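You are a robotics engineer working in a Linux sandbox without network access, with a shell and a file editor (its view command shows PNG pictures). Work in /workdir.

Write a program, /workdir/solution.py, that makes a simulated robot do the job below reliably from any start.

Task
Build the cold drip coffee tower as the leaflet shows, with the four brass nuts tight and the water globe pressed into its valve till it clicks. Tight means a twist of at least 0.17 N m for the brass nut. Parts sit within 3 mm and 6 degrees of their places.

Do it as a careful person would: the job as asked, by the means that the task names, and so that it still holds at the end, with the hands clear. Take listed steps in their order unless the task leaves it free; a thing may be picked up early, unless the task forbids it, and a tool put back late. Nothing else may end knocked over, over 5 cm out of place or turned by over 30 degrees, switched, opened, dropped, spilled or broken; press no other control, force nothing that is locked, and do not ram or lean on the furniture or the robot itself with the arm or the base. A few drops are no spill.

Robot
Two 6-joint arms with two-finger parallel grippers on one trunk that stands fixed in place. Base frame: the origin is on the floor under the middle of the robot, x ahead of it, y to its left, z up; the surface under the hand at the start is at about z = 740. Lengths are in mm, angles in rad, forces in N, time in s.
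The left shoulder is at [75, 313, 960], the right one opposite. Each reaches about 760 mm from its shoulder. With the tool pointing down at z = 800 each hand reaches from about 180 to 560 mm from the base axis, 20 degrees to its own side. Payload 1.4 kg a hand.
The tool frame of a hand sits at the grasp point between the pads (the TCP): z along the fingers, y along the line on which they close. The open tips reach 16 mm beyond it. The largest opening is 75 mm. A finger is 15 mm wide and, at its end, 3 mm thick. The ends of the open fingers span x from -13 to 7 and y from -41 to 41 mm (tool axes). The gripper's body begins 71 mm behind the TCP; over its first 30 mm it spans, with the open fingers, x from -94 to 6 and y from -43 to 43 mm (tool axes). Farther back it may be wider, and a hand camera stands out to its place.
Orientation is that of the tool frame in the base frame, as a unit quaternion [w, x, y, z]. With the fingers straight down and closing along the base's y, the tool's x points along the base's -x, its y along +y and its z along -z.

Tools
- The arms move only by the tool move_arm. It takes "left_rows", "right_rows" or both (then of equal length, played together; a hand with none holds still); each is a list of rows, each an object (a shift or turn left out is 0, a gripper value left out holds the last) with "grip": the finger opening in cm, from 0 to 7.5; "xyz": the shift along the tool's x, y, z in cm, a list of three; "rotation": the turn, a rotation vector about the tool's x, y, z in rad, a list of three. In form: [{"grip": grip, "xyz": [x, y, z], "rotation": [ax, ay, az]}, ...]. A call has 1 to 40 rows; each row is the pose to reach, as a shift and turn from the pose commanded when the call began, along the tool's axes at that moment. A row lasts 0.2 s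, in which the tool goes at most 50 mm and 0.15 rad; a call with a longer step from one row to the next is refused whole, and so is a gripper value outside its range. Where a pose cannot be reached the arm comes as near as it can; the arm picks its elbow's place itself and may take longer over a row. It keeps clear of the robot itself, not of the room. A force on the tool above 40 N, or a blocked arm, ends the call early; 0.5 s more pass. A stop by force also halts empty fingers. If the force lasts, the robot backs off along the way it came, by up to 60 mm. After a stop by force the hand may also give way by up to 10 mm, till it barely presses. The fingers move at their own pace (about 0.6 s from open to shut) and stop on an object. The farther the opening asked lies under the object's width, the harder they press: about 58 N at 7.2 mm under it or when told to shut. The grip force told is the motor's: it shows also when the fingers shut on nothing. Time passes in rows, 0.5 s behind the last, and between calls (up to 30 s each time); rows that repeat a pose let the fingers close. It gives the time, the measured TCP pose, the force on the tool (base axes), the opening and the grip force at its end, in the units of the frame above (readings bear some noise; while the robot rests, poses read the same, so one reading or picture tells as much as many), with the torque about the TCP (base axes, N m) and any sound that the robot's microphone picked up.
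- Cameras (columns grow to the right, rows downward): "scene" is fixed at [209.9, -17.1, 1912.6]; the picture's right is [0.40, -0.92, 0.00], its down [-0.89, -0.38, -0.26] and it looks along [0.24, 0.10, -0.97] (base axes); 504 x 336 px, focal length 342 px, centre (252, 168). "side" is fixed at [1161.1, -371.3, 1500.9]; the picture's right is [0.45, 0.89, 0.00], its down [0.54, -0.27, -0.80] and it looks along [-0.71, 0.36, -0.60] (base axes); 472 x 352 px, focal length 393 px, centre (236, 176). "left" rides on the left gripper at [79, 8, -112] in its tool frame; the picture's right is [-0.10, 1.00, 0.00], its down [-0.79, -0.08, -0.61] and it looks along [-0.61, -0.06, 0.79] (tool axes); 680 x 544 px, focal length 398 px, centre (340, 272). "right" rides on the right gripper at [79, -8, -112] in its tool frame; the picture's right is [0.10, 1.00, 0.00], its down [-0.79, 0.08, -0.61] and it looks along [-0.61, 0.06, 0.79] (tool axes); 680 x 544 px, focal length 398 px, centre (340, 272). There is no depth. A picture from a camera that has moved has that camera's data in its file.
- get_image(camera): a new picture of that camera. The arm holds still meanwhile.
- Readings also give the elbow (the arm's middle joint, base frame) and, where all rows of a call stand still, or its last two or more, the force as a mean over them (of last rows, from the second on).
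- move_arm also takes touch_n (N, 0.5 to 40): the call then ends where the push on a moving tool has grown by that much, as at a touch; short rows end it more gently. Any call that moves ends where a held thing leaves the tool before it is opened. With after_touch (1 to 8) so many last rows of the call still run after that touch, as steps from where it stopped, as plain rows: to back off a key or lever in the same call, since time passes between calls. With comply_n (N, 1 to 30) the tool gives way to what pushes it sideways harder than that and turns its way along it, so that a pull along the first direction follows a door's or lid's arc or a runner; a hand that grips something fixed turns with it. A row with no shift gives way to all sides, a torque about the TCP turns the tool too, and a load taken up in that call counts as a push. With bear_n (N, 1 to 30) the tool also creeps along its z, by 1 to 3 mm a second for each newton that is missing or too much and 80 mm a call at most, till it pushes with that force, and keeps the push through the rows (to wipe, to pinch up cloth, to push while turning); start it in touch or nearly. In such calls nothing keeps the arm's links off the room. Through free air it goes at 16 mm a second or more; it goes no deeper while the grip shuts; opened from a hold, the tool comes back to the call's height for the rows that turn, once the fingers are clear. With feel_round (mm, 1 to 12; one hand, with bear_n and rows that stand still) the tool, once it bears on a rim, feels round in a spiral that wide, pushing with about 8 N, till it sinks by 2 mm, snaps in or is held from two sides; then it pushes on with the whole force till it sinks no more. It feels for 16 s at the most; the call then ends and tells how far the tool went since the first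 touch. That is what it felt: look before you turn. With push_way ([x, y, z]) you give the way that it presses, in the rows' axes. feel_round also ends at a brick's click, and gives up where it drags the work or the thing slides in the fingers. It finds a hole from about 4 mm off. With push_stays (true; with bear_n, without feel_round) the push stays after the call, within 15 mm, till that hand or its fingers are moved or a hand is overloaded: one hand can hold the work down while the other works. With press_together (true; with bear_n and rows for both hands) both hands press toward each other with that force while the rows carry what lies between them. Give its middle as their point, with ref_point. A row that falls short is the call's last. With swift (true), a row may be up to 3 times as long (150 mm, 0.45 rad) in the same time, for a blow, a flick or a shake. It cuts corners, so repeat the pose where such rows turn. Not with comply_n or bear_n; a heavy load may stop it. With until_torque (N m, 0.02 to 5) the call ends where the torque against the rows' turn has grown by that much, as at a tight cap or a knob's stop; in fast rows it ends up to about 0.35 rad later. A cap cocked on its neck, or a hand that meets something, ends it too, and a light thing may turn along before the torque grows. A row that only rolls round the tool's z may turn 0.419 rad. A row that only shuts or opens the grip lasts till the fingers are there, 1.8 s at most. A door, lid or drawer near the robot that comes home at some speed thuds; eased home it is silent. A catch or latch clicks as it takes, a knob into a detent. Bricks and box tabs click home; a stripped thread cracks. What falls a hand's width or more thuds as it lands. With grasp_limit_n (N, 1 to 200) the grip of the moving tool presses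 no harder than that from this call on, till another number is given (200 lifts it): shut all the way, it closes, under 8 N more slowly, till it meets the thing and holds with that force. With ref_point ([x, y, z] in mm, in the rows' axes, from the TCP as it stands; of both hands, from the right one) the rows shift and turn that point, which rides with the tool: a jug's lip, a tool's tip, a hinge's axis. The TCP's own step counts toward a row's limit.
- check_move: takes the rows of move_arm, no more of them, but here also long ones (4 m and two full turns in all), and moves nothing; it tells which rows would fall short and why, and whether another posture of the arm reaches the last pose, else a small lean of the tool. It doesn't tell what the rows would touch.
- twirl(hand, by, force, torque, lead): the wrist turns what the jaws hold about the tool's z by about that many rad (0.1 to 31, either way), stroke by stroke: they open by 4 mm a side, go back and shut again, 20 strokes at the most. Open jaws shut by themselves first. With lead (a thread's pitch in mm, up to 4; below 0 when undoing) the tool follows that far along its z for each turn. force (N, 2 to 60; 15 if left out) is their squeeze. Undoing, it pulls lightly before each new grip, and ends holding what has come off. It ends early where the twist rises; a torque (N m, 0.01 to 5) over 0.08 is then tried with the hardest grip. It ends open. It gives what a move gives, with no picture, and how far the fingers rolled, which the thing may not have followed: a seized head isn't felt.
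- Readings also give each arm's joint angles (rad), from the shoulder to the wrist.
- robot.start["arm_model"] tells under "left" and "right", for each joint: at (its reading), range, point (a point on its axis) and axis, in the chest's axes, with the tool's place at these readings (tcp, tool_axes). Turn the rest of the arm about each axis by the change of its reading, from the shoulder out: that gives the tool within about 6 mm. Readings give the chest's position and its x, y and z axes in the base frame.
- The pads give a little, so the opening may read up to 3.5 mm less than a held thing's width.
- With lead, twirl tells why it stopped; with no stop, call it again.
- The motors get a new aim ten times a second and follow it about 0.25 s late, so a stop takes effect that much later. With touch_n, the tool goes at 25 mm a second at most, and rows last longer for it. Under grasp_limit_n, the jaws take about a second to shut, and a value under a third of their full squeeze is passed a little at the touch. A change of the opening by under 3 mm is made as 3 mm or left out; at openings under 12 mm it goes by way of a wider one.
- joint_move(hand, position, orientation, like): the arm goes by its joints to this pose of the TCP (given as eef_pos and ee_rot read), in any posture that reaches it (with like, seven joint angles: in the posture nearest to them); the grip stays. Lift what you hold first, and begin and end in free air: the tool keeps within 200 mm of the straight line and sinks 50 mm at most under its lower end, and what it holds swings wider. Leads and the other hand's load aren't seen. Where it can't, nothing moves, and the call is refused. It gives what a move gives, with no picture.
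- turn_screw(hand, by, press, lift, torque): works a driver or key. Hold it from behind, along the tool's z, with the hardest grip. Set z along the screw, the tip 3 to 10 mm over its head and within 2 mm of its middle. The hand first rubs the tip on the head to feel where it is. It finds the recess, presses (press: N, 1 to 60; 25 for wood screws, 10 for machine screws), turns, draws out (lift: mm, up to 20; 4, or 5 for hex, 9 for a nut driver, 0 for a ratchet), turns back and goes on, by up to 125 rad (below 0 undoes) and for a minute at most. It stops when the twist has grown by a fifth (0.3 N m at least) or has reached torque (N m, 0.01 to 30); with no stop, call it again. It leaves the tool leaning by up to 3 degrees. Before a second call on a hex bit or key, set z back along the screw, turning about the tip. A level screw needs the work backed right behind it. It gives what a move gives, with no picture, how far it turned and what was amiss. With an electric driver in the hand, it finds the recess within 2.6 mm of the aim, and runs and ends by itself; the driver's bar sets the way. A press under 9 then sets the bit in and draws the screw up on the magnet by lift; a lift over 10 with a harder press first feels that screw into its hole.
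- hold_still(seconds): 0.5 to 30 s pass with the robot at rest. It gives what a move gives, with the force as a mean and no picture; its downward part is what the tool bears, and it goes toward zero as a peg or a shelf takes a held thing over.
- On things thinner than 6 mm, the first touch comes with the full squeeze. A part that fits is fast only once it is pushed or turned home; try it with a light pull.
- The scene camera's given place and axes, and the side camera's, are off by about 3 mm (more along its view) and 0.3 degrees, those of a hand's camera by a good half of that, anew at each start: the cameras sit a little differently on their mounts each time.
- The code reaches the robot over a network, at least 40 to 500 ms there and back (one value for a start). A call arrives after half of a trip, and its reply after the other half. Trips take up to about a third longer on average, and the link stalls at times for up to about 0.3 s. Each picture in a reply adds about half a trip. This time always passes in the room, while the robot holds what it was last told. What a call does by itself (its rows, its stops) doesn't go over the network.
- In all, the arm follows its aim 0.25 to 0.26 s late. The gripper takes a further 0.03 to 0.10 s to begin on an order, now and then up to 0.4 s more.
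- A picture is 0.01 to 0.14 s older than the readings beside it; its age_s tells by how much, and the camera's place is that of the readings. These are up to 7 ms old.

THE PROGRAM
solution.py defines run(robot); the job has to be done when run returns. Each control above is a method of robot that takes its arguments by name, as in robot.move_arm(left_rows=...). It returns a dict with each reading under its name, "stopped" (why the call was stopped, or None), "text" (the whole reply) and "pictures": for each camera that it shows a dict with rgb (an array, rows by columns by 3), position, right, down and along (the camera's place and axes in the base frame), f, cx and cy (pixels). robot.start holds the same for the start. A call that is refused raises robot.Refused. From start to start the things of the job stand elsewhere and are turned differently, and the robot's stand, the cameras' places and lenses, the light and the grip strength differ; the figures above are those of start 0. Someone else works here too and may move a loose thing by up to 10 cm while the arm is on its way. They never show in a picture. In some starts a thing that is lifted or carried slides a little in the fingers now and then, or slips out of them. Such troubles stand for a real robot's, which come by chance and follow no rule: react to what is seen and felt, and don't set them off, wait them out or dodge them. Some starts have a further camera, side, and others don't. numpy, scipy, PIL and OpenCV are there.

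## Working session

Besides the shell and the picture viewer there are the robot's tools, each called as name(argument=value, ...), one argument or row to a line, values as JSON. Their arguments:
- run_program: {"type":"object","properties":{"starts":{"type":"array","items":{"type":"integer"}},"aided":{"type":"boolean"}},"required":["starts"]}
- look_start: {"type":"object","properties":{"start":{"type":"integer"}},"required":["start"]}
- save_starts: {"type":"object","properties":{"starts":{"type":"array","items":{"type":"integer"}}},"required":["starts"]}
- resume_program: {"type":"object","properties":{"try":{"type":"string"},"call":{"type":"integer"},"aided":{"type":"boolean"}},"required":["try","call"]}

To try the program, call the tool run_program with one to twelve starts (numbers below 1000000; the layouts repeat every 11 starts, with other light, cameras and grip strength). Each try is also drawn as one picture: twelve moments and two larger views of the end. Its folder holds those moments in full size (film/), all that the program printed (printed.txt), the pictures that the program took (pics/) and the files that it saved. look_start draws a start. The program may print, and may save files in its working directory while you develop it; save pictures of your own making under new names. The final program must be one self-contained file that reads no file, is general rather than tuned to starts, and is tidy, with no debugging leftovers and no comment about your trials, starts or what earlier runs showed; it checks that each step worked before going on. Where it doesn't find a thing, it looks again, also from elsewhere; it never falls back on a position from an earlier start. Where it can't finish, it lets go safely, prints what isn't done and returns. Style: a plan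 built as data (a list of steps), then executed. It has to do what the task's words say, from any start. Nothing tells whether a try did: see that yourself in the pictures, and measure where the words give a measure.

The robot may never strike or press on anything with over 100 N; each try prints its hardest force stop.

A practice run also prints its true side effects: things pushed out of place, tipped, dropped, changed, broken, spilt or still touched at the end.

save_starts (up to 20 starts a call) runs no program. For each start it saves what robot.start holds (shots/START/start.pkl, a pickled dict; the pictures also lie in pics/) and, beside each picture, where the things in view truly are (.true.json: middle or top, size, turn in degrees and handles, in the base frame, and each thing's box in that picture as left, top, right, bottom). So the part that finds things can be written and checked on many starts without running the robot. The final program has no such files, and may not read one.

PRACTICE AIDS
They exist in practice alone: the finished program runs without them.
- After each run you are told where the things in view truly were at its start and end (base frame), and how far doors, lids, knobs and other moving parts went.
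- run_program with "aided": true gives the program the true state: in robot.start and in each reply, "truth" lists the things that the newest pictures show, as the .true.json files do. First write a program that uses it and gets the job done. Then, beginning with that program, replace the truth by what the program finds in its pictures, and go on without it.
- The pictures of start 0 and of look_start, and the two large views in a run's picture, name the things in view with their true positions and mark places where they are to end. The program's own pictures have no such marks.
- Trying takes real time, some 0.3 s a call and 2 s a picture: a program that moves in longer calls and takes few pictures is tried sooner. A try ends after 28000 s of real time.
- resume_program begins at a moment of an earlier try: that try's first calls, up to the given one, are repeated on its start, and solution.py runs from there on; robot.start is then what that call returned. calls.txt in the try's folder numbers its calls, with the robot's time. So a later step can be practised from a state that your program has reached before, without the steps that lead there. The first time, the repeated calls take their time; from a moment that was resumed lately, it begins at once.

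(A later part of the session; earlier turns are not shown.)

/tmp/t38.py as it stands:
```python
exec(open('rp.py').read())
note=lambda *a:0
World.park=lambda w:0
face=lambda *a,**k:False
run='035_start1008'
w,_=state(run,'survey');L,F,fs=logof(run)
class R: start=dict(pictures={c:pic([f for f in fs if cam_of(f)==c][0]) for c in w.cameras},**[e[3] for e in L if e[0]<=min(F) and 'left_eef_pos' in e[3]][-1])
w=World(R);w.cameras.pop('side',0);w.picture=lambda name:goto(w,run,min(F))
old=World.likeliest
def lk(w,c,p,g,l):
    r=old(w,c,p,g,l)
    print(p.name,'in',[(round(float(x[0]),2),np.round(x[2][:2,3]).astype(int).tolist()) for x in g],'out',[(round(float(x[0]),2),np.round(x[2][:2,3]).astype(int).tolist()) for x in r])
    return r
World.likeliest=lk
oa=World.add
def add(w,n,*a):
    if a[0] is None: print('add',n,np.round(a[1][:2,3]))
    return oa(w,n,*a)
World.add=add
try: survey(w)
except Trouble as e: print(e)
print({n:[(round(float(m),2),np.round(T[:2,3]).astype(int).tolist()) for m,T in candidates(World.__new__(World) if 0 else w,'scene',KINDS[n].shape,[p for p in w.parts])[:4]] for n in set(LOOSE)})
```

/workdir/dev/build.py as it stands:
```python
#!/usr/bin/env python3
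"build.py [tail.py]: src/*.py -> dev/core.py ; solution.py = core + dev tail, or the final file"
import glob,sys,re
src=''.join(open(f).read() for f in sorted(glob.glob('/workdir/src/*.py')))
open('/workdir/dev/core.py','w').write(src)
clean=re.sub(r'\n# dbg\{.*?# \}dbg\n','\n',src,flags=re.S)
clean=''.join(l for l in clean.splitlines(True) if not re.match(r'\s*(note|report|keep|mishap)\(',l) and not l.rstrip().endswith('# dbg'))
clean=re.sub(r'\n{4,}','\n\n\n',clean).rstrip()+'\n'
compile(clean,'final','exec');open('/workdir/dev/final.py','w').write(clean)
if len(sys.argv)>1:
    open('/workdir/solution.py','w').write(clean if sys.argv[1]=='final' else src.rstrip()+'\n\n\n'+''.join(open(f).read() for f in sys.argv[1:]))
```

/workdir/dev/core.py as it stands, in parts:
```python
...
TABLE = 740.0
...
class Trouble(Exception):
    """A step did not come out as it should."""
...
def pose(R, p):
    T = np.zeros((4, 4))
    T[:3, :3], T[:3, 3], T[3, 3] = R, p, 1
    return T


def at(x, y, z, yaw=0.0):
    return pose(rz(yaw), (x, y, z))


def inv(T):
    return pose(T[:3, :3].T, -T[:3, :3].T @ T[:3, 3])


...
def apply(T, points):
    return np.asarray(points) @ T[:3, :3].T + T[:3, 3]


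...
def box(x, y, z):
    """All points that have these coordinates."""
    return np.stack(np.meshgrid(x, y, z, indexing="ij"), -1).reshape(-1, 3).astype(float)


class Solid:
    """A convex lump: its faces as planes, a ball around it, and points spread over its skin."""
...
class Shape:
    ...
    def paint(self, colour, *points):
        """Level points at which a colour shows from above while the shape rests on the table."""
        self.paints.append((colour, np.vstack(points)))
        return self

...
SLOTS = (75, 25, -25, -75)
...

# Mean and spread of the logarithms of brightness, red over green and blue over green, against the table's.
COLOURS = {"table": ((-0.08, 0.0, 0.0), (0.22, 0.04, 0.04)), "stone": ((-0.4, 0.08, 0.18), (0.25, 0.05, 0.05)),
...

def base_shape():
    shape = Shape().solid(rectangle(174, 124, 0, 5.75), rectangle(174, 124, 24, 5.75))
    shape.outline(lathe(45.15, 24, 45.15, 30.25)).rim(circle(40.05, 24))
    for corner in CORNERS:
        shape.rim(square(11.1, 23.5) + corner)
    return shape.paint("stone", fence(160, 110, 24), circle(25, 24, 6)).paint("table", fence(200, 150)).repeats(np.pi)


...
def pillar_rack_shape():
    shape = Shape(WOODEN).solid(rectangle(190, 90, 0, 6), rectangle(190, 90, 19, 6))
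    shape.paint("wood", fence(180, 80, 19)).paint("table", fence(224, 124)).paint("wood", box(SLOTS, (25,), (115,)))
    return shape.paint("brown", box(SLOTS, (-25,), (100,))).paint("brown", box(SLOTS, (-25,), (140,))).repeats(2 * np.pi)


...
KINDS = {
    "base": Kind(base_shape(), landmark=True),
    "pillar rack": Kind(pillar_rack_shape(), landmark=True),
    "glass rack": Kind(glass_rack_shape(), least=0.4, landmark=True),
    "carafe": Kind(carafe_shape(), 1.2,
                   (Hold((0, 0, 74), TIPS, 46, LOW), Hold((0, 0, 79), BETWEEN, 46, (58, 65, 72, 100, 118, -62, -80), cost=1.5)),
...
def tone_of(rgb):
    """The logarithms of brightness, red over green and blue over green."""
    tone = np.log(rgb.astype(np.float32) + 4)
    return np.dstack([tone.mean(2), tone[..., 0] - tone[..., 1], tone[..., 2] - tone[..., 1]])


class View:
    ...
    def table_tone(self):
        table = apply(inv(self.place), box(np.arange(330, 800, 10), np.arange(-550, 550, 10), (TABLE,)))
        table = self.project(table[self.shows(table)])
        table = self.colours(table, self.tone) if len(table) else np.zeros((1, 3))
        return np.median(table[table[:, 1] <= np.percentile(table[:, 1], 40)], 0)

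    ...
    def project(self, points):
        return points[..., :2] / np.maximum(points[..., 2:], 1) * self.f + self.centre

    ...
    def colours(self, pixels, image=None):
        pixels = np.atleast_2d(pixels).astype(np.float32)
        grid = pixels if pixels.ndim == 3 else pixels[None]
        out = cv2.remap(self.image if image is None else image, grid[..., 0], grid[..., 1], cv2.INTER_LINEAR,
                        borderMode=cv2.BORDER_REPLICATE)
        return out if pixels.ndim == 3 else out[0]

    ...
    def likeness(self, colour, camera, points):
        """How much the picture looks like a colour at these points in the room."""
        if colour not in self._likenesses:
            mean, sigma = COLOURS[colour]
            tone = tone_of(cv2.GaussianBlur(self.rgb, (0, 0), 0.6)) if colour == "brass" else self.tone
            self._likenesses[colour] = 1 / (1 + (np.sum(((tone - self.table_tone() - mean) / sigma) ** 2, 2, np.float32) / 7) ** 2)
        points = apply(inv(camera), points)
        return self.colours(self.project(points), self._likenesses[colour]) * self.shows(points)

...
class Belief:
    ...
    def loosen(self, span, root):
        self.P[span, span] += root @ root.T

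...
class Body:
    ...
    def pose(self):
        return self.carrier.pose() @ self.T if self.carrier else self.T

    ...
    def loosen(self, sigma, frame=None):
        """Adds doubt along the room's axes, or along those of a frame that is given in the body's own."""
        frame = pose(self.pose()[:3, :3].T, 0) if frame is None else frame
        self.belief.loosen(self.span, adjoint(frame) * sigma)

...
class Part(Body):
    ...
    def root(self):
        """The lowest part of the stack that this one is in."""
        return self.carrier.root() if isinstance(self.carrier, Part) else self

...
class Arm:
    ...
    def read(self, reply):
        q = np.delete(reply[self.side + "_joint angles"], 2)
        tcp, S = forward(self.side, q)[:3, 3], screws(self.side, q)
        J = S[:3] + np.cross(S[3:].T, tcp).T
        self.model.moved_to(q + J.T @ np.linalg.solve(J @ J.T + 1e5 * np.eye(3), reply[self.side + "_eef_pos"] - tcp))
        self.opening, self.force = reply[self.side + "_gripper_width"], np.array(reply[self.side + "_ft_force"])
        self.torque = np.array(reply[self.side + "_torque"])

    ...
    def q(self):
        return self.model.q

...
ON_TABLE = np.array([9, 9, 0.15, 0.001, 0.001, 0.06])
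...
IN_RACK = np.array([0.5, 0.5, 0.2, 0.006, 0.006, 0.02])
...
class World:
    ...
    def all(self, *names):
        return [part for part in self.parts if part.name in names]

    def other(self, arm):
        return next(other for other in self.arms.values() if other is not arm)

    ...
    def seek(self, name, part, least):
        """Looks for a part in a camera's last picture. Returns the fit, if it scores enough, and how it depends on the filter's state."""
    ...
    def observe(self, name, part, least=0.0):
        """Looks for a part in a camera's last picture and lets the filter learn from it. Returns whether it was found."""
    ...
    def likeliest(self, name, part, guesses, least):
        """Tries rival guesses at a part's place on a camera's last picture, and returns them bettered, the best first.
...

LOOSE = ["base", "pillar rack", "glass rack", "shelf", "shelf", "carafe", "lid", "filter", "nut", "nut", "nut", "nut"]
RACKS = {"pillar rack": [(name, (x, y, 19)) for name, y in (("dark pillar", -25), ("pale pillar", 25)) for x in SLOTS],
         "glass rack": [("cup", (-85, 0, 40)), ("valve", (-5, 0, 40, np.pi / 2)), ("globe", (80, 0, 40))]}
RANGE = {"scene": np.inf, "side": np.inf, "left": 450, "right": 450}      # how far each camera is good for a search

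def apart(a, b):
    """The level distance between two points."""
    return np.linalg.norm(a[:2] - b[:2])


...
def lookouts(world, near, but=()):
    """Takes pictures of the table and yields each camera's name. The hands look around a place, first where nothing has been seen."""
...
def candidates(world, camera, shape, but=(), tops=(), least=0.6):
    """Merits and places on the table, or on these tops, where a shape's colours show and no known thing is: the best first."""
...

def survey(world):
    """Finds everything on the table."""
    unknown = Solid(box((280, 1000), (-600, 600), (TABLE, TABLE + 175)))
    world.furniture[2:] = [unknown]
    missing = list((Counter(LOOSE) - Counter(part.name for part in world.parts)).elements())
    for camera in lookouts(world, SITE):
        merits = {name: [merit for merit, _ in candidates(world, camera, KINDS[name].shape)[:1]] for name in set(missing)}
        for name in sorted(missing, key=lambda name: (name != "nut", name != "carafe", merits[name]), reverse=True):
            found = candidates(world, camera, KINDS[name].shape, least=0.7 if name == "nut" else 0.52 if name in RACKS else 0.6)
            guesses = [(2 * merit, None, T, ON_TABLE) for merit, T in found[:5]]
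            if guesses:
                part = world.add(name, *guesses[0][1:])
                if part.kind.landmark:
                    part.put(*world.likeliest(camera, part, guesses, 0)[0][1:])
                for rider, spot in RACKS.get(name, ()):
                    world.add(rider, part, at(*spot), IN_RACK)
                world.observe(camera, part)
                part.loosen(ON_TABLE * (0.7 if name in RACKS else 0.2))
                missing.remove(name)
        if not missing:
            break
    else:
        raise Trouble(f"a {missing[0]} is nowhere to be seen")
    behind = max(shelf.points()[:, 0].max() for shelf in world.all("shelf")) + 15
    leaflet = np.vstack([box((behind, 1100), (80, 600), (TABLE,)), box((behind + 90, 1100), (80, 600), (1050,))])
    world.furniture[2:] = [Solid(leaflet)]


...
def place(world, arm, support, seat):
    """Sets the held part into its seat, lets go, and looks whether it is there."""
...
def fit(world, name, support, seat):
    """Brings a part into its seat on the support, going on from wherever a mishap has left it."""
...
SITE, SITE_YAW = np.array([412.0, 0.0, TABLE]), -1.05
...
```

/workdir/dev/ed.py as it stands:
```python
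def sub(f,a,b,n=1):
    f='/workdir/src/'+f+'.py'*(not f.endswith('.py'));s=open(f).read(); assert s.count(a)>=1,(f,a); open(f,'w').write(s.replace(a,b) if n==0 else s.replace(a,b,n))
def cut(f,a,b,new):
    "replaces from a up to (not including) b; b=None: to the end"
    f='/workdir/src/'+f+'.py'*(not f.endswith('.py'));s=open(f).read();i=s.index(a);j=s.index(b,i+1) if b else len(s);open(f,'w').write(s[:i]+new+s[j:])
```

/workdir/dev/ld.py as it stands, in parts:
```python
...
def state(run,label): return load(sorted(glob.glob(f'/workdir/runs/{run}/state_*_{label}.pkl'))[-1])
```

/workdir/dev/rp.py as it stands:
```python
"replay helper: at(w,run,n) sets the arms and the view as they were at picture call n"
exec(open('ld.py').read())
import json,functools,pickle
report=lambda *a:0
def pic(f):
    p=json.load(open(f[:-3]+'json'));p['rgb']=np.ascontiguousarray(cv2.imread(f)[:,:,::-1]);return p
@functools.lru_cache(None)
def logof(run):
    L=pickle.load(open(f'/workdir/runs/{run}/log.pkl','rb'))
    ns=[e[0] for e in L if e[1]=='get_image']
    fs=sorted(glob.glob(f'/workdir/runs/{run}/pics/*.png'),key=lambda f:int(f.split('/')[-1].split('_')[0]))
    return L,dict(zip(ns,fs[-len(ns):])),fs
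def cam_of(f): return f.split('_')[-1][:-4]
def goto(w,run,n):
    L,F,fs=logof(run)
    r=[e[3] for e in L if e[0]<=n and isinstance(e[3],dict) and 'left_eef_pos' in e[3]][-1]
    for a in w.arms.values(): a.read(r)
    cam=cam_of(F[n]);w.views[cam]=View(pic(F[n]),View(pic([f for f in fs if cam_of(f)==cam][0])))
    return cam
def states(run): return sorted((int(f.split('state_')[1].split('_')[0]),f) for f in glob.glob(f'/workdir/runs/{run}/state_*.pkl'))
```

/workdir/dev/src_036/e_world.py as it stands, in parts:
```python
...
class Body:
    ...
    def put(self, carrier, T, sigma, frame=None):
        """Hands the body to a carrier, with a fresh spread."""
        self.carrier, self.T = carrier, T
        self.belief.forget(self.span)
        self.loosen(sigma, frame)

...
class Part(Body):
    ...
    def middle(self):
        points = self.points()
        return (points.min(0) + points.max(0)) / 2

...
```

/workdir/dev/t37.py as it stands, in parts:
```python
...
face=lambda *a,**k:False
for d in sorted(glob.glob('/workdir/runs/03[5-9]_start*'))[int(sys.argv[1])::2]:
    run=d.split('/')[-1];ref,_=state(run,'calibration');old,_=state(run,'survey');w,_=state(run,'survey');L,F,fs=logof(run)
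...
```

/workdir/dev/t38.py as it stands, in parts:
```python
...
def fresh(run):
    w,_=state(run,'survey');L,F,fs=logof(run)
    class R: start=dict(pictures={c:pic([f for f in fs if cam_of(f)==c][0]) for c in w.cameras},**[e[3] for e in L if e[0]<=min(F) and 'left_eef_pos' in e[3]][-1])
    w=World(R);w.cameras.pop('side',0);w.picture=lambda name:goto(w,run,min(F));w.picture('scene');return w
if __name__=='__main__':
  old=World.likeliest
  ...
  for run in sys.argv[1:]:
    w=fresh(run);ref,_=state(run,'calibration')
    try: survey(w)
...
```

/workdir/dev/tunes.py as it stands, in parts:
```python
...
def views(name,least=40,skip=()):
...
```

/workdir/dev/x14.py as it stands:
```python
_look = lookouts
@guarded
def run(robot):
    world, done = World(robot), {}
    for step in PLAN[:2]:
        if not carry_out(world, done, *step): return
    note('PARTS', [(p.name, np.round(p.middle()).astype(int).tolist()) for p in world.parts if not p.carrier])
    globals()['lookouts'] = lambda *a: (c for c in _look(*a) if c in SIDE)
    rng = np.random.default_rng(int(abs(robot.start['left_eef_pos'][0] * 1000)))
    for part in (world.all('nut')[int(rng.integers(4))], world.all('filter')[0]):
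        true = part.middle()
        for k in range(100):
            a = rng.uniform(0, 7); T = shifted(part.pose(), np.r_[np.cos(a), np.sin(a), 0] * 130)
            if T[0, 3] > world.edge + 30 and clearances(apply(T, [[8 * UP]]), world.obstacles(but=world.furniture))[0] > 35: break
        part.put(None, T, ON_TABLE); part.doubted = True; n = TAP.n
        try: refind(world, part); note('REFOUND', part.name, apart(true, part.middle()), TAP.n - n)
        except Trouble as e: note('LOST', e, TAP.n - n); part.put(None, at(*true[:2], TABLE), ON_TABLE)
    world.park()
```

View /workdir/v/a.png

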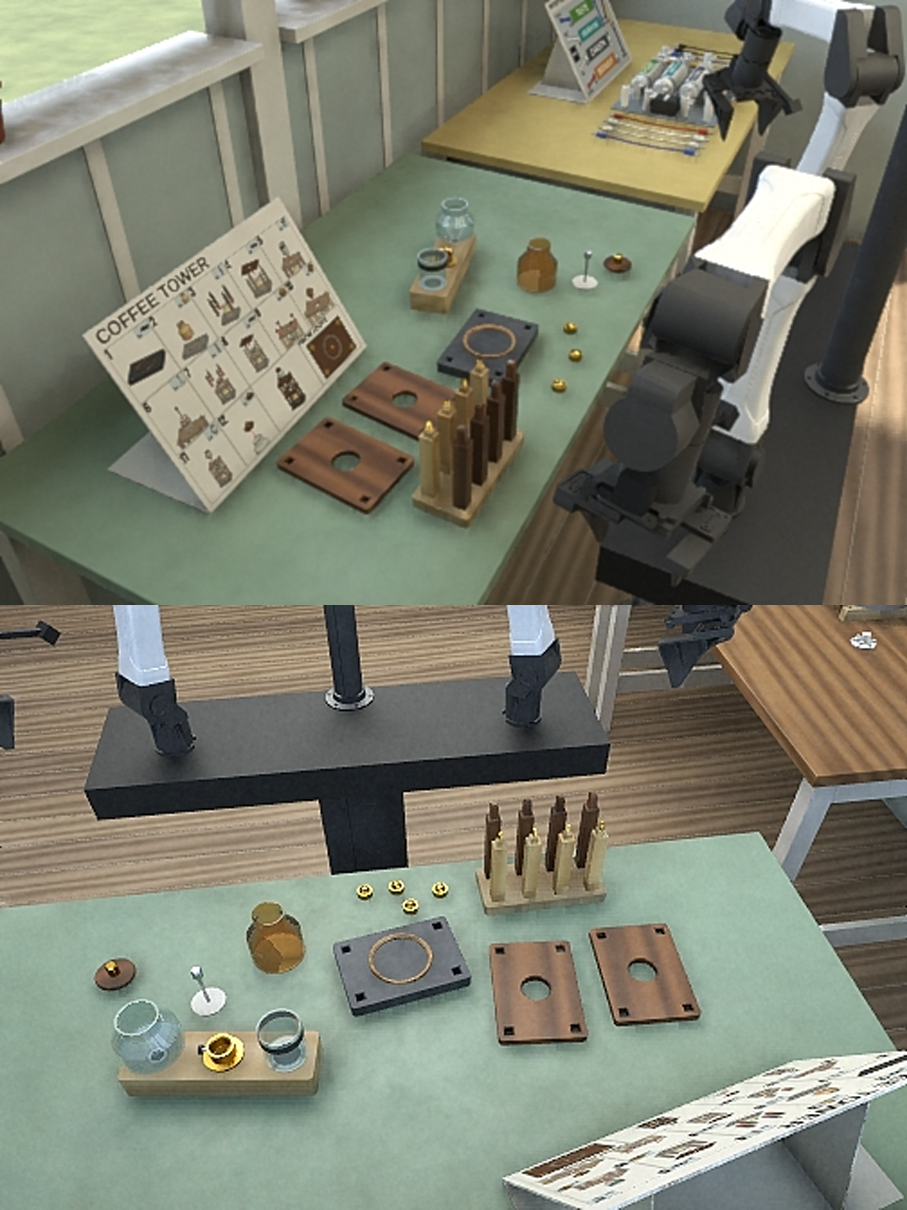

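```bash
cd /workdir/dev; export OMP_NUM_THREADS=1; cat > t39.py <<'E'
"edge scores of true and false candidates in the parked scene pictures"
exec(open('t38.py').read().split("if __name__")[0])
import collections
T_,F_=collections.defaultdict(list),collections.defaultdict(list)
for d in sorted(glob.glob('/workdir/runs/03[5-9]_start*'))[int(sys.argv[1])::2]:
    run=d.split('/')[-1];ref,_=state(run,'calibration');old,_=state(run,'survey');w=fresh(run)
    for name in sorted(set(LOOSE)):
        true=[q.middle() for q in ref.all(name)]
        found=candidates(w,'scene',KINDS[name].shape,least=0.5)[:7 if name=='nut' else 4]
        part=w.add(name,None,np.eye(4),ON_TABLE);rid=[w.add(r,part,at(*s),IN_RACK) for r,s in RACKS.get(name,())]
        for m,T in found:
            part.put(None,T,ON_TABLE);fit=w.seek('scene',part,0)[0]
            off=min(apart(T[:3,3],t) for t in true)
            if off<20 or off>35:(T_ if off<20 else F_)[name].append((round(float(fit.score if fit else 0),2),round(float(m),2),run[-2:]))
        for p in [part,*rid]: w.parts.remove(p)
for n in sorted(T_): print(n,'TRUE low',sorted(T_[n])[:5],'\n      FALSE high',sorted(F_[n])[::-1][:5])
E
(python3 t39.py 0 > /tmp/a0.txt 2>&1 &); python3 t39.py 1; sleep 10; echo; cat /tmp/a0.txt; sed -n 1,75p ../src/e_world.py
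```

```text
base TRUE low [(0.83, 0.98, '60'), (0.85, 0.87, '30'), (0.87, 0.97, '82'), (0.87, 0.98, '72'), (0.89, 0.99, '80')] 
      FALSE high [(0.93, 0.78, '64'), (0.92, 0.77, '74'), (0.89, 0.77, '80'), (0.6, 0.76, '82'), (0.58, 0.78, '82')]
carafe TRUE low [(0.79, 0.9, '70'), (0.79, 0.93, '82'), (0.8, 0.93, '74'), (0.81, 0.91, '64'), (0.82, 0.94, '80')] 
      FALSE high [(0.9, 0.8, '68'), (0.8, 0.94, '66'), (0.69, 0.61, '64'), (0.66, 0.62, '66'), (0.62, 0.62, '74')]
filter TRUE low [(0.75, 0.99, '78'), (0.83, 0.95, '60'), (0.83, 0.95, '81'), (0.83, 0.97, '82'), (0.84, 0.98, '30')] 
      FALSE high [(0.87, 0.59, '30'), (0.85, 0.97, '74'), (0.62, 0.66, '62'), (0.62, 0.62, '82'), (0.59, 0.55, '78')]
glass rack TRUE low [(0.64, 0.91, '72'), (0.65, 0.89, '68'), (0.67, 0.88, '76'), (0.74, 0.85, '80'), (0.74, 0.94, '62')] 
      FALSE high [(0.78, 0.64, '66'), (0.49, 0.6, '82'), (0.49, 0.57, '62'), (0.49, 0.55, '78'), (0.49, 0.55, '70')]
lid TRUE low [(0.79, 0.97, '72'), (0.83, 0.92, '30'), (0.84, 0.96, '66'), (0.85, 0.97, '62'), (0.85, 0.97, '76')] 
      FALSE high [(0.58, 0.62, '82'), (0.55, 0.63, '72'), (0.54, 0.64, '62'), (0.54, 0.62, '80'), (0.53, 0.59, '70')]
nut TRUE low [(0.52, 0.6, '82'), (0.52, 0.93, '76'), (0.54, 0.94, '78'), (0.61, 0.95, '78'), (0.62, 0.91, '76')] 
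      FALSE high [(0.81, 0.62, '81'), (0.73, 0.7, '74'), (0.72, 0.71, '80'), (0.71, 0.55, '60'), (0.69, 0.6, '80')]
pillar rack TRUE low [(0.57, 0.73, '30'), (0.61, 0.85, '76'), (0.63, 0.84, '60'), (0.66, 0.79, '62'), (0.68, 0.82, '72')] 
      FALSE high [(0.78, 0.66, '76'), (0.77, 0.69, '76'), (0.73, 0.69, '82'), (0.73, 0.62, '78'), (0.72, 0.66, '78')]
shelf TRUE low [(0.78, 0.95, '72'), (0.78, 0.95, '78'), (0.8, 0.95, '78'), (0.82, 0.88, '64'), (0.82, 0.92, '66')] 
      FALSE high [(0.56, 0.68, '80'), (0.53, 0.77, '62'), (0.5, 0.72, '68'), (0.5, 0.67, '81'), (0.49, 0.81, '78')]

base TRUE low [(0.48, 0.66, '56'), (0.79, 0.72, '08'), (0.85, 0.98, '77'), (0.86, 0.97, '63'), (0.87, 0.97, '82')] 
      FALSE high [(0.9, 0.98, '73'), (0.89, 0.78, '79'), (0.85, 0.75, '63'), (0.78, 0.65, '56'), (0.75, 0.61, '08')]
carafe TRUE low [(0.77, 0.91, '75'), (0.79, 0.93, '82'), (0.79, 0.94, '65'), (0.8, 0.83, '79'), (0.81, 0.88, '77')] 
      FALSE high [(0.8, 0.62, '08'), (0.8, 0.62, '08'), (0.62, 0.69, '56'), (0.61, 0.6, '81'), (0.6, 0.65, '73')]
filter TRUE low [(0.79, 0.97, '56'), (0.8, 0.97, '77'), (0.8, 0.99, '79'), (0.82, 0.96, '75'), (0.82, 0.98, '63')] 
      FALSE high [(0.83, 0.95, '81'), (0.61, 0.63, '65'), (0.61, 0.62, '82'), (0.61, 0.57, '63'), (0.56, 0.61, '61')]
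glass rack TRUE low [(0.52, 0.85, '63'), (0.62, 0.89, '67'), (0.67, 0.69, '08'), (0.67, 0.69, '08'), (0.69, 0.87, '77')] 
      FALSE high [(0.78, 0.61, '75'), (0.67, 0.68, '08'), (0.51, 0.62, '79'), (0.49, 0.6, '82'), (0.49, 0.55, '61')]
lid TRUE low [(0.76, 0.78, '56'), (0.82, 0.86, '73'), (0.84, 0.76, '08'), (0.84, 0.76, '08'), (0.85, 0.94, '65')] 
      FALSE high [(0.61, 0.62, '79'), (0.58, 0.62, '82'), (0.57, 0.63, '73'), (0.56, 0.62, '79'), (0.53, 0.62, '61')]
nut TRUE low [(0.46, 0.64, '08'), (0.46, 0.64, '08'), (0.51, 0.68, '81'), (0.56, 0.88, '73'), (0.59, 0.81, '73')] 
      FALSE high [(0.87, 0.57, '69'), (0.81, 0.62, '81'), (0.76, 0.59, '61'), (0.75, 0.9, '81'), (0.75, 0.62, '67')]
pillar rack TRUE low [(0.55, 0.8, '61'), (0.61, 0.67, '67'), (0.68, 0.82, '71'), (0.7, 0.84, '75'), (0.71, 0.72, '81')] 
      FALSE high [(0.82, 0.56, '08'), (0.77, 0.68, '79'), (0.76, 0.66, '79'), (0.75, 0.7, '77'), (0.75, 0.64, '67')]
shelf TRUE low [(0.75, 0.86, '69'), (0.77, 0.92, '63'), (0.77, 0.92, '63'), (0.77, 0.92, '71'), (0.78, 0.89, '77')] 
      FALSE high [(0.67, 0.64, '69'), (0.51, 0.75, '82'), (0.51, 0.71, '79'), (0.5, 0.82, '67'), (0.5, 0.67, '81')]
# -------------------------------------------------------------------- what is where: the filter

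class Belief:
    """An error-state Kalman filter over everything whose pose is uncertain."""

    def __init__(self):
        self.P, self.members = np.zeros((0, 0)), []

    def enrol(self, member, sigma):
        n = len(self.P)
        self.P = np.pad(self.P, (0, len(sigma)))
        self.members.append(member)
        span = slice(n, n + len(sigma))
        self.loosen(span, np.diag(sigma))
        return span

    def forget(self, span):
        self.P[span, :] = self.P[:, span] = 0

    def loosen(self, span, root):
        self.P[span, span] += root @ root.T

    def update(self, H, info, pull, floor):
        """Takes in a measurement of H x given in information form; floor is its least covariance."""
        spread = H @ self.P @ H.T + floor
        gain = self.P @ H.T @ np.linalg.inv(np.eye(len(H)) + info @ spread)
        change = gain @ pull
        self.P = self.P - gain @ info @ H @ self.P
        self.P = (self.P + self.P.T) / 2
        for member in self.members:
            member.correct(change[member.span])


class Body:
    """A rigid thing, posed in the frame of what carries it (None: the room)."""

    def __init__(self, belief, name, shape, carrier, T, sigma):
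        self.belief, self.name, self.shape, self.carrier, self.T = belief, name, shape, carrier, T
        self.span = belief.enrol(self, sigma)

    def pose(self):
        return self.carrier.pose() @ self.T if self.carrier else self.T

    def jacobian(self):
        H = self.carrier.jacobian() if self.carrier else np.zeros((6, len(self.belief.P)))
        H[:, self.span] += adjoint(self.pose())
        return H

    def correct(self, change):
        self.T = self.T @ exp(change)

    def put(self, carrier, T, sigma, frame=None):
        """Hands the body to a carrier, with a fresh spread."""
        self.carrier, self.T = carrier, T
        self.belief.forget(self.span)
        self.loosen(sigma, frame)

    def loosen(self, sigma, frame=None):
        """Adds doubt along the room's axes, or along those of a frame that is given in the body's own."""
        frame = pose(self.pose()[:3, :3].T, 0) if frame is None else frame
        self.belief.loosen(self.span, adjoint(frame) * sigma)

    def turn_about(self, W):
        """Takes another pose in the room that looks the same."""
        change, P = inv(self.pose()) @ W, self.belief.P
        self.T, A = self.T @ change, adjoint(inv(change))
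        P[self.span, :] = A @ P[self.span, :]
        P[:, self.span] = P[:, self.span] @ A.T


class Part(Body):
    """A thing on the table. It keeps the grips that were tried on it, where it was taken from and where it is bound."""

    def __init__(self, belief, name, carrier, T, sigma):
        super().__init__(belief, name, KINDS[name].shape, carrier, T, sigma)
```

```bash
cd /workdir/dev; export OMP_NUM_THREADS=1; cat > t40.py <<'E'
"tones at the paints of a kind, at its calibrated place"
exec(open('t38.py').read().split("if __name__")[0])
for run in ['037_start56','037_start1008','037_start1030','036_start71','036_start75','036_start76','035_start61','035_start67']:
    ref,_=state(run,'calibration');w=fresh(run);v=w.views['scene'];E=ref.cameras['scene'].pose()
    p=ref.all(sys.argv[1])[0]
    print(run[-4:],np.round(E[:3,3]))
    extra=[('wood',box(SLOTS,(25,),(70,))),('brown',box(SLOTS,(-25,),(70,)))] if sys.argv[1]=='pillar rack' else []
    for c,pts in p.shape.paints+extra:
        if c!='table':
            t=v.colours(v.project(apply(inv(E)@p.pose(),pts)),v.tone)-v.table_tone()
            print('    ',c,pts[0,2],round(float(v.likeness(c,E,apply(p.pose(),pts)).mean()),2),np.round(np.median(t,0),2),np.round(t.std(0),2))
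E
python3 t40.py "pillar rack"; python3 t40.py carafe
```

```text
rt56 [  21. 1080. 1647.]
     wood 19.0 0.32 [-0.6   0.34 -0.21] [0.43 0.14 0.09]
     wood 115.0 0.03 [-1.2   0.47 -0.18] [0.14 0.04 0.07]
     brown 100.0 0.61 [-0.25  0.32 -0.22] [0.08 0.04 0.04]
     brown 140.0 0.73 [-0.6   0.37 -0.05] [0.39 0.08 0.05]
     wood 70.0 0.04 [-1.38  0.46 -0.33] [0.3  0.08 0.09]
     brown 70.0 0.39 [-0.52  0.32 -0.28] [0.16 0.05 0.07]
1008 [  43. 1119. 1586.]
     wood 19.0 0.6 [-0.36  0.29 -0.17] [0.55 0.1  0.16]
     wood 115.0 0.13 [-0.8   0.37 -0.38] [0.16 0.02 0.09]
     brown 100.0 0.12 [-1.65  0.47 -0.31] [0.28 0.14 0.2 ]
     brown 140.0 0.25 [-1.34  0.52 -0.21] [0.03 0.04 0.1 ]
     wood 70.0 0.29 [-0.73  0.33 -0.3 ] [0.17 0.03 0.05]
     brown 70.0 0.25 [-1.63  0.5  -0.24] [0.19 0.07 0.15]
1030 [1189.   20. 1603.]
     wood 19.0 0.88 [-0.14  0.22 -0.12] [0.29 0.06 0.11]
     wood 115.0 0.03 [-1.11  0.46 -0.21] [0.06 0.02 0.03]
     brown 100.0 0.37 [-0.15  0.23 -0.19] [0.05 0.02 0.03]
     brown 140.0 0.23 [-0.2   0.26 -0.28] [0.35 0.02 0.38]
     wood 70.0 0.1 [-1.4   0.49 -0.71] [0.25 0.06 0.4 ]
     brown 70.0 0.35 [-0.16  0.23 -0.19] [0.05 0.01 0.03]
rt71 [ 580.  300. 1914.]
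     wood 19.0 0.73 [-0.16  0.26 -0.09] [0.39 0.04 0.05]
     wood 115.0 0.46 [-0.24  0.33 -0.35] [0.06 0.02 0.07]
     brown 100.0 0.63 [-0.7   0.31  0.04] [0.11 0.02 0.05]
     brown 140.0 0.52 [-1.    0.43 -0.18] [0.36 0.07 0.18]
     wood 70.0 0.97 [-0.08  0.28 -0.11] [0.04 0.01 0.02]
     brown 70.0 0.8 [-0.72  0.35 -0.02] [0.13 0.04 0.03]
rt75 [ 168.  -12. 1888.]
     wood 19.0 0.77 [-0.18  0.27 -0.15] [0.28 0.05 0.06]
     wood 115.0 0.51 [-0.33  0.33 -0.31] [0.13 0.03 0.06]
     brown 100.0 0.91 [-0.66  0.38 -0.1 ] [0.13 0.04 0.05]
     brown 140.0 0.76 [-0.86  0.46 -0.15] [0.1  0.03 0.05]
     wood 70.0 0.58 [-0.37  0.34 -0.27] [0.12 0.02 0.04]
     brown 70.0 0.79 [-0.81  0.39 -0.16] [0.14 0.04 0.07]
rt76 [ 676.  116. 1887.]
     wood 19.0 0.9 [-0.08  0.24 -0.11] [0.25 0.06 0.05]
     wood 115.0 0.97 [-0.04  0.28 -0.21] [0.03 0.01 0.01]
     brown 100.0 0.72 [-0.9   0.42 -0.19] [0.08 0.04 0.05]
     brown 140.0 0.73 [-0.94  0.44 -0.12] [0.18 0.04 0.06]
     wood 70.0 0.99 [-0.06  0.25 -0.2 ] [0.03 0.02 0.03]
     brown 70.0 0.54 [-0.98  0.42 -0.25] [0.05 0.05 0.03]
rt61 [ 278.  -27. 1925.]
     wood 19.0 0.77 [-0.18  0.3  -0.17] [0.3  0.05 0.11]
     wood 115.0 0.89 [-0.05  0.3  -0.19] [0.08 0.01 0.02]
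     brown 100.0 0.68 [-0.98  0.43 -0.21] [0.14 0.03 0.02]
     brown 140.0 0.34 [-1.04  0.49 -0.25] [0.23 0.06 0.16]
     wood 70.0 0.78 [-0.32  0.3  -0.23] [0.14 0.02 0.01]
     brown 70.0 0.72 [-0.98  0.42 -0.2 ] [0.18 0.04 0.04]
rt67 [ 563.  112. 1865.]
     wood 19.0 0.69 [-0.16  0.25 -0.12] [0.32 0.06 0.06]
     wood 115.0 0.82 [-0.17  0.3  -0.25] [0.12 0.02 0.12]
     brown 100.0 0.9 [-0.76  0.37 -0.12] [0.14 0.03 0.04]
     brown 140.0 0.44 [-1.05  0.45 -0.21] [0.04 0.03 0.05]
     wood 70.0 0.7 [-0.3   0.31 -0.25] [0.14 0.02 0.04]
     brown 70.0 0.64 [-0.87  0.39 -0.22] [0.03 0.03 0.02]
rt56 [  21. 1080. 1647.]
     amber 40.0 0.23 [-0.66  0.46 -0.46] [0.08 0.04 0.08]
1008 [  43. 1119. 1586.]
     amber 40.0 0.21 [-0.59  0.47 -0.49] [0.08 0.03 0.06]
1030 [1189.   20. 1603.]
     amber 40.0 0.44 [-0.54  0.42 -0.45] [0.18 0.07 0.11]
rt71 [ 580.  300. 1914.]
     amber 40.0 0.78 [-0.59  0.29 -0.24] [0.12 0.08 0.11]
rt75 [ 168.  -12. 1888.]
     amber 40.0 0.8 [-0.55  0.29 -0.2 ] [0.13 0.08 0.09]
rt76 [ 676.  116. 1887.]
     amber 40.0 0.63 [-0.45  0.35 -0.3 ] [0.15 0.09 0.14]
rt61 [ 278.  -27. 1925.]
     amber 40.0 0.85 [-0.56  0.27 -0.25] [0.12 0.06 0.08]
rt67 [ 563.  112. 1865.]
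     amber 40.0 0.81 [-0.63  0.28 -0.26] [0.12 0.06 0.08]
```

```bash
cd /workdir/dev; export OMP_NUM_THREADS=1; python3 - <<'E'
from ed import *
cut('c_parts','# Mean and spread of the logarithms','\n\ndef base_shape','''# Spread and means of the logarithms of brightness, red over green and blue over green, against the table's.
COLOURS = {"table": ((0.22, 0.04, 0.04), (-0.08, 0.0, 0.0)), "stone": ((0.25, 0.05, 0.05), (-0.4, 0.08, 0.18)),
           "brown": ((0.35, 0.06, 0.07), (-0.5, 0.39, -0.1)), "wood": ((0.22, 0.05, 0.08), (-0.05, 0.25, -0.17)),
           "dark": ((0.3, 0.07, 0.12), (-0.85, 0.38, -0.1), (-1.35, 0.47, -0.22)),
           "pale": ((0.22, 0.05, 0.09), (-0.12, 0.28, -0.22), (-0.55, 0.34, -0.33)),
           "amber": ((0.22, 0.07, 0.13), (-0.45, 0.22, -0.27), (-0.6, 0.45, -0.47)),
           "brass": ((0.5, 0.13, 0.27), (-0.3, 0.33, -0.8)), "white": ((0.15, 0.05, 0.05), (0.45, 0.11, 0.11)),
           "glass": ((0.15, 0.04, 0.035), (0.07, 0.02, 0.11)), "black": ((0.3, 0.09, 0.1), (-1.2, 0.15, 0.1))}
''')
sub('c_parts','''.paint("wood", box(SLOTS, (25,), (115,)))
    return shape.paint("brown", box(SLOTS, (-25,), (100,))).paint("brown", box(SLOTS, (-25,), (140,)))''','''.paint("pale", box(SLOTS, (25,), (115,)))
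    return shape.paint("dark", box(SLOTS, (-25,), (110,))).paint("dark", box(SLOTS, (-25,), (140,)))''')
sub('d_view','''            mean, sigma = COLOURS[colour]
            tone = tone_of(cv2.GaussianBlur(self.rgb, (0, 0), 0.6)) if colour == "brass" else self.tone
            self._likenesses[colour] = 1 / (1 + (np.sum(((tone - self.table_tone() - mean) / sigma) ** 2, 2, np.float32) / 7) ** 2)
''','''            sigma, *means = COLOURS[colour]
            tone = (tone_of(cv2.GaussianBlur(self.rgb, (0, 0), 0.6)) if colour == "brass" else self.tone) - self.table_tone()
            off = np.min([np.sum(((tone - mean) / sigma) ** 2, 2, np.float32) for mean in means], 0)
            self._likenesses[colour] = 1 / (1 + (off / 7) ** 2)
''')
cut('h_find','def survey(world):','    behind = max(','''def discover(world, camera, part):
    """Puts a part where a camera's last picture shows its colours and its edges. Returns whether there is such a place."""
    stack = [other for other in world.parts if other.root() is part]
    found = candidates(world, camera, part.shape, stack, least=0.7 if part.name == "nut" else 0.5)
    guesses = [(2 * merit, None, T, ON_TABLE) for merit, T in found[:5]]
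    if guesses:
        part.put(*(guesses if part.name == "nut" else world.likeliest(camera, part, guesses, 0))[0][1:])
        if world.observe(camera, part, 0.5 if part.name in RACKS else 0.66) or part.name == "nut":
            part.loosen(ON_TABLE * (0.7 if part.name in RACKS else 0.2))
            return True
    part.put(None, NOWHERE, ON_TABLE)
    return False


def survey(world):
    """Finds everything on the table. Until then the hands keep above all that may stand there."""
    world.furniture[2:] = [Solid(box((280, 1000), (-600, 600), (TABLE, TABLE + 175)))]
    for name in LOOSE[len([part for part in world.parts if not part.carrier]):]:
        part = world.add(name, None, NOWHERE, ON_TABLE)
        part.doubted = True
        for rider, spot in RACKS.get(name, ()):
            world.add(rider, part, at(*spot), IN_RACK)
    for camera in lookouts(world, SITE):
        for part in world.parts:
            part.doubted = part.doubted and not discover(world, camera, part)
        missing = [part.name for part in world.parts if part.doubted]
        if not missing:
            break
    else:
        raise Trouble(f"a {missing[0]} is nowhere to be seen")
''')
sub('h_find','LOOSE = ["base", "pillar rack", "glass rack", "shelf", "shelf", "carafe", "lid", "filter", "nut", "nut", "nut", "nut"]','LOOSE = ["base", "shelf", "glass rack", "pillar rack", "shelf", "lid", "filter", "carafe", "nut", "nut", "nut", "nut"]')
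sub('h_find','RANGE = {','NOWHERE = at(0, 0, -1000)\nRANGE = {')
E
grep -n "COLOURS\|Counter" ../src/*.py; cd ..; python3 dev/build.py dev/common.py dev/x14.py; cd dev
cat > t37.py <<'E'
"survey on the parked pictures of runs: worst errors of the new and of that run's survey against calibration"
exec(open('t38.py').read().split("if __name__")[0])
for d in sorted(glob.glob('/workdir/runs/03[5-9]_start*'))[int(sys.argv[1])::2]:
    run=d.split('/')[-1];ref,_=state(run,'calibration');old,_=state(run,'survey');w=fresh(run);out=[]
    try: survey(w)
    except Trouble as e: out=[p.name for p in w.parts if p.doubted]
    def errs(x): return sorted((round(min(apart(p.middle(),q.middle()) for q in ref.all(p.name))),p.name) for p in x.parts if not p.root().doubted)
    a,b=errs(w),errs(old)
    flip=w.all('dark pillar')[0].middle()[0]>w.all('pale pillar')[0].middle()[0]
    print(run[-2:],out,'FLIP'*int(flip),'new',a[len(a)//2][0],a[-1],'old',b[len(b)//2][0],b[-1],flush=True)
E
(python3 t37.py 0 > /tmp/a0.txt 2>&1 &); python3 t37.py 1 | tr '\n' ';'; sleep 10; cat /tmp/a0.txt | tr '\n' ';'
```

```text
../src/a_geom.py:11:from collections import Counter
../src/c_parts.py:9:COLOURS = {"table": ((0.22, 0.04, 0.04), (-0.08, 0.0, 0.0)), "stone": ((0.25, 0.05, 0.05), (-0.4, 0.08, 0.18)),
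../src/d_view.py:165:            sigma, *means = COLOURS[colour]
60 []  new 3 (5, 'shelf') old 2 (4, 'shelf');62 []  new 1 (2, 'valve') old 2 (4, 'pale pillar');64 []  new 1 (3, 'globe') old 2 (3, 'shelf');66 []  new 3 (81, 'carafe') old 1 (79, 'carafe');68 []  new 2 (90, 'carafe') old 1 (92, 'carafe');70 []  new 2 (5, 'globe') old 1 (3, 'shelf');72 []  new 2 (4, 'nut') old 1 (3, 'nut');74 []  new 3 (83, 'filter') old 1 (85, 'filter');76 []  new 2 (5, 'nut') old 2 (11, 'dark pillar');78 []  new 2 (5, 'shelf') old 2 (4, 'nut');80 []  new 2 (4, 'pale pillar') old 2 (3, 'lid');82 []  new 2 (86, 'nut') old 1 (3, 'pale pillar');30 []  new 4 (52, 'dark pillar') old 2 (232, 'carafe');81 []  new 2 (3, 'pale pillar') old 2 (3, 'nut');08 ['nut']  new 13 (61, 'nut') old 2 (206, 'carafe');61 []  new 3 (4, 'globe') old 2 (3, 'shelf');63 []  new 1 (4, 'filter') old 1 (3, 'nut');65 []  new 2 (6, 'pillar rack') old 2 (5, 'pillar rack');67 []  new 2 (5, 'nut') old 2 (4, 'nut');69 []  new 2 (4, 'dark pillar') old 1 (4, 'dark pillar');71 []  new 2 (6, 'nut') old 1 (4, 'nut');73 []  new 2 (55, 'base') old 2 (55, 'base');75 []  new 1 (4, 'globe') old 2 (2, 'shelf');77 []  new 3 (3, 'pillar rack') old 2 (2, 'shelf');79 []  new 2 (3, 'pillar rack') old 2 (4, 'dark pillar');81 []  new 2 (65, 'nut') old 1 (55, 'filter');08 ['nut']  new 7 (16, 'filter') old 7 (194, 'carafe');56 ['nut']  new 20 (64, 'dark pillar') old 17 (225, 'carafe');82 []  new 1 (5, 'nut') old 3 (5, 'nut');
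```

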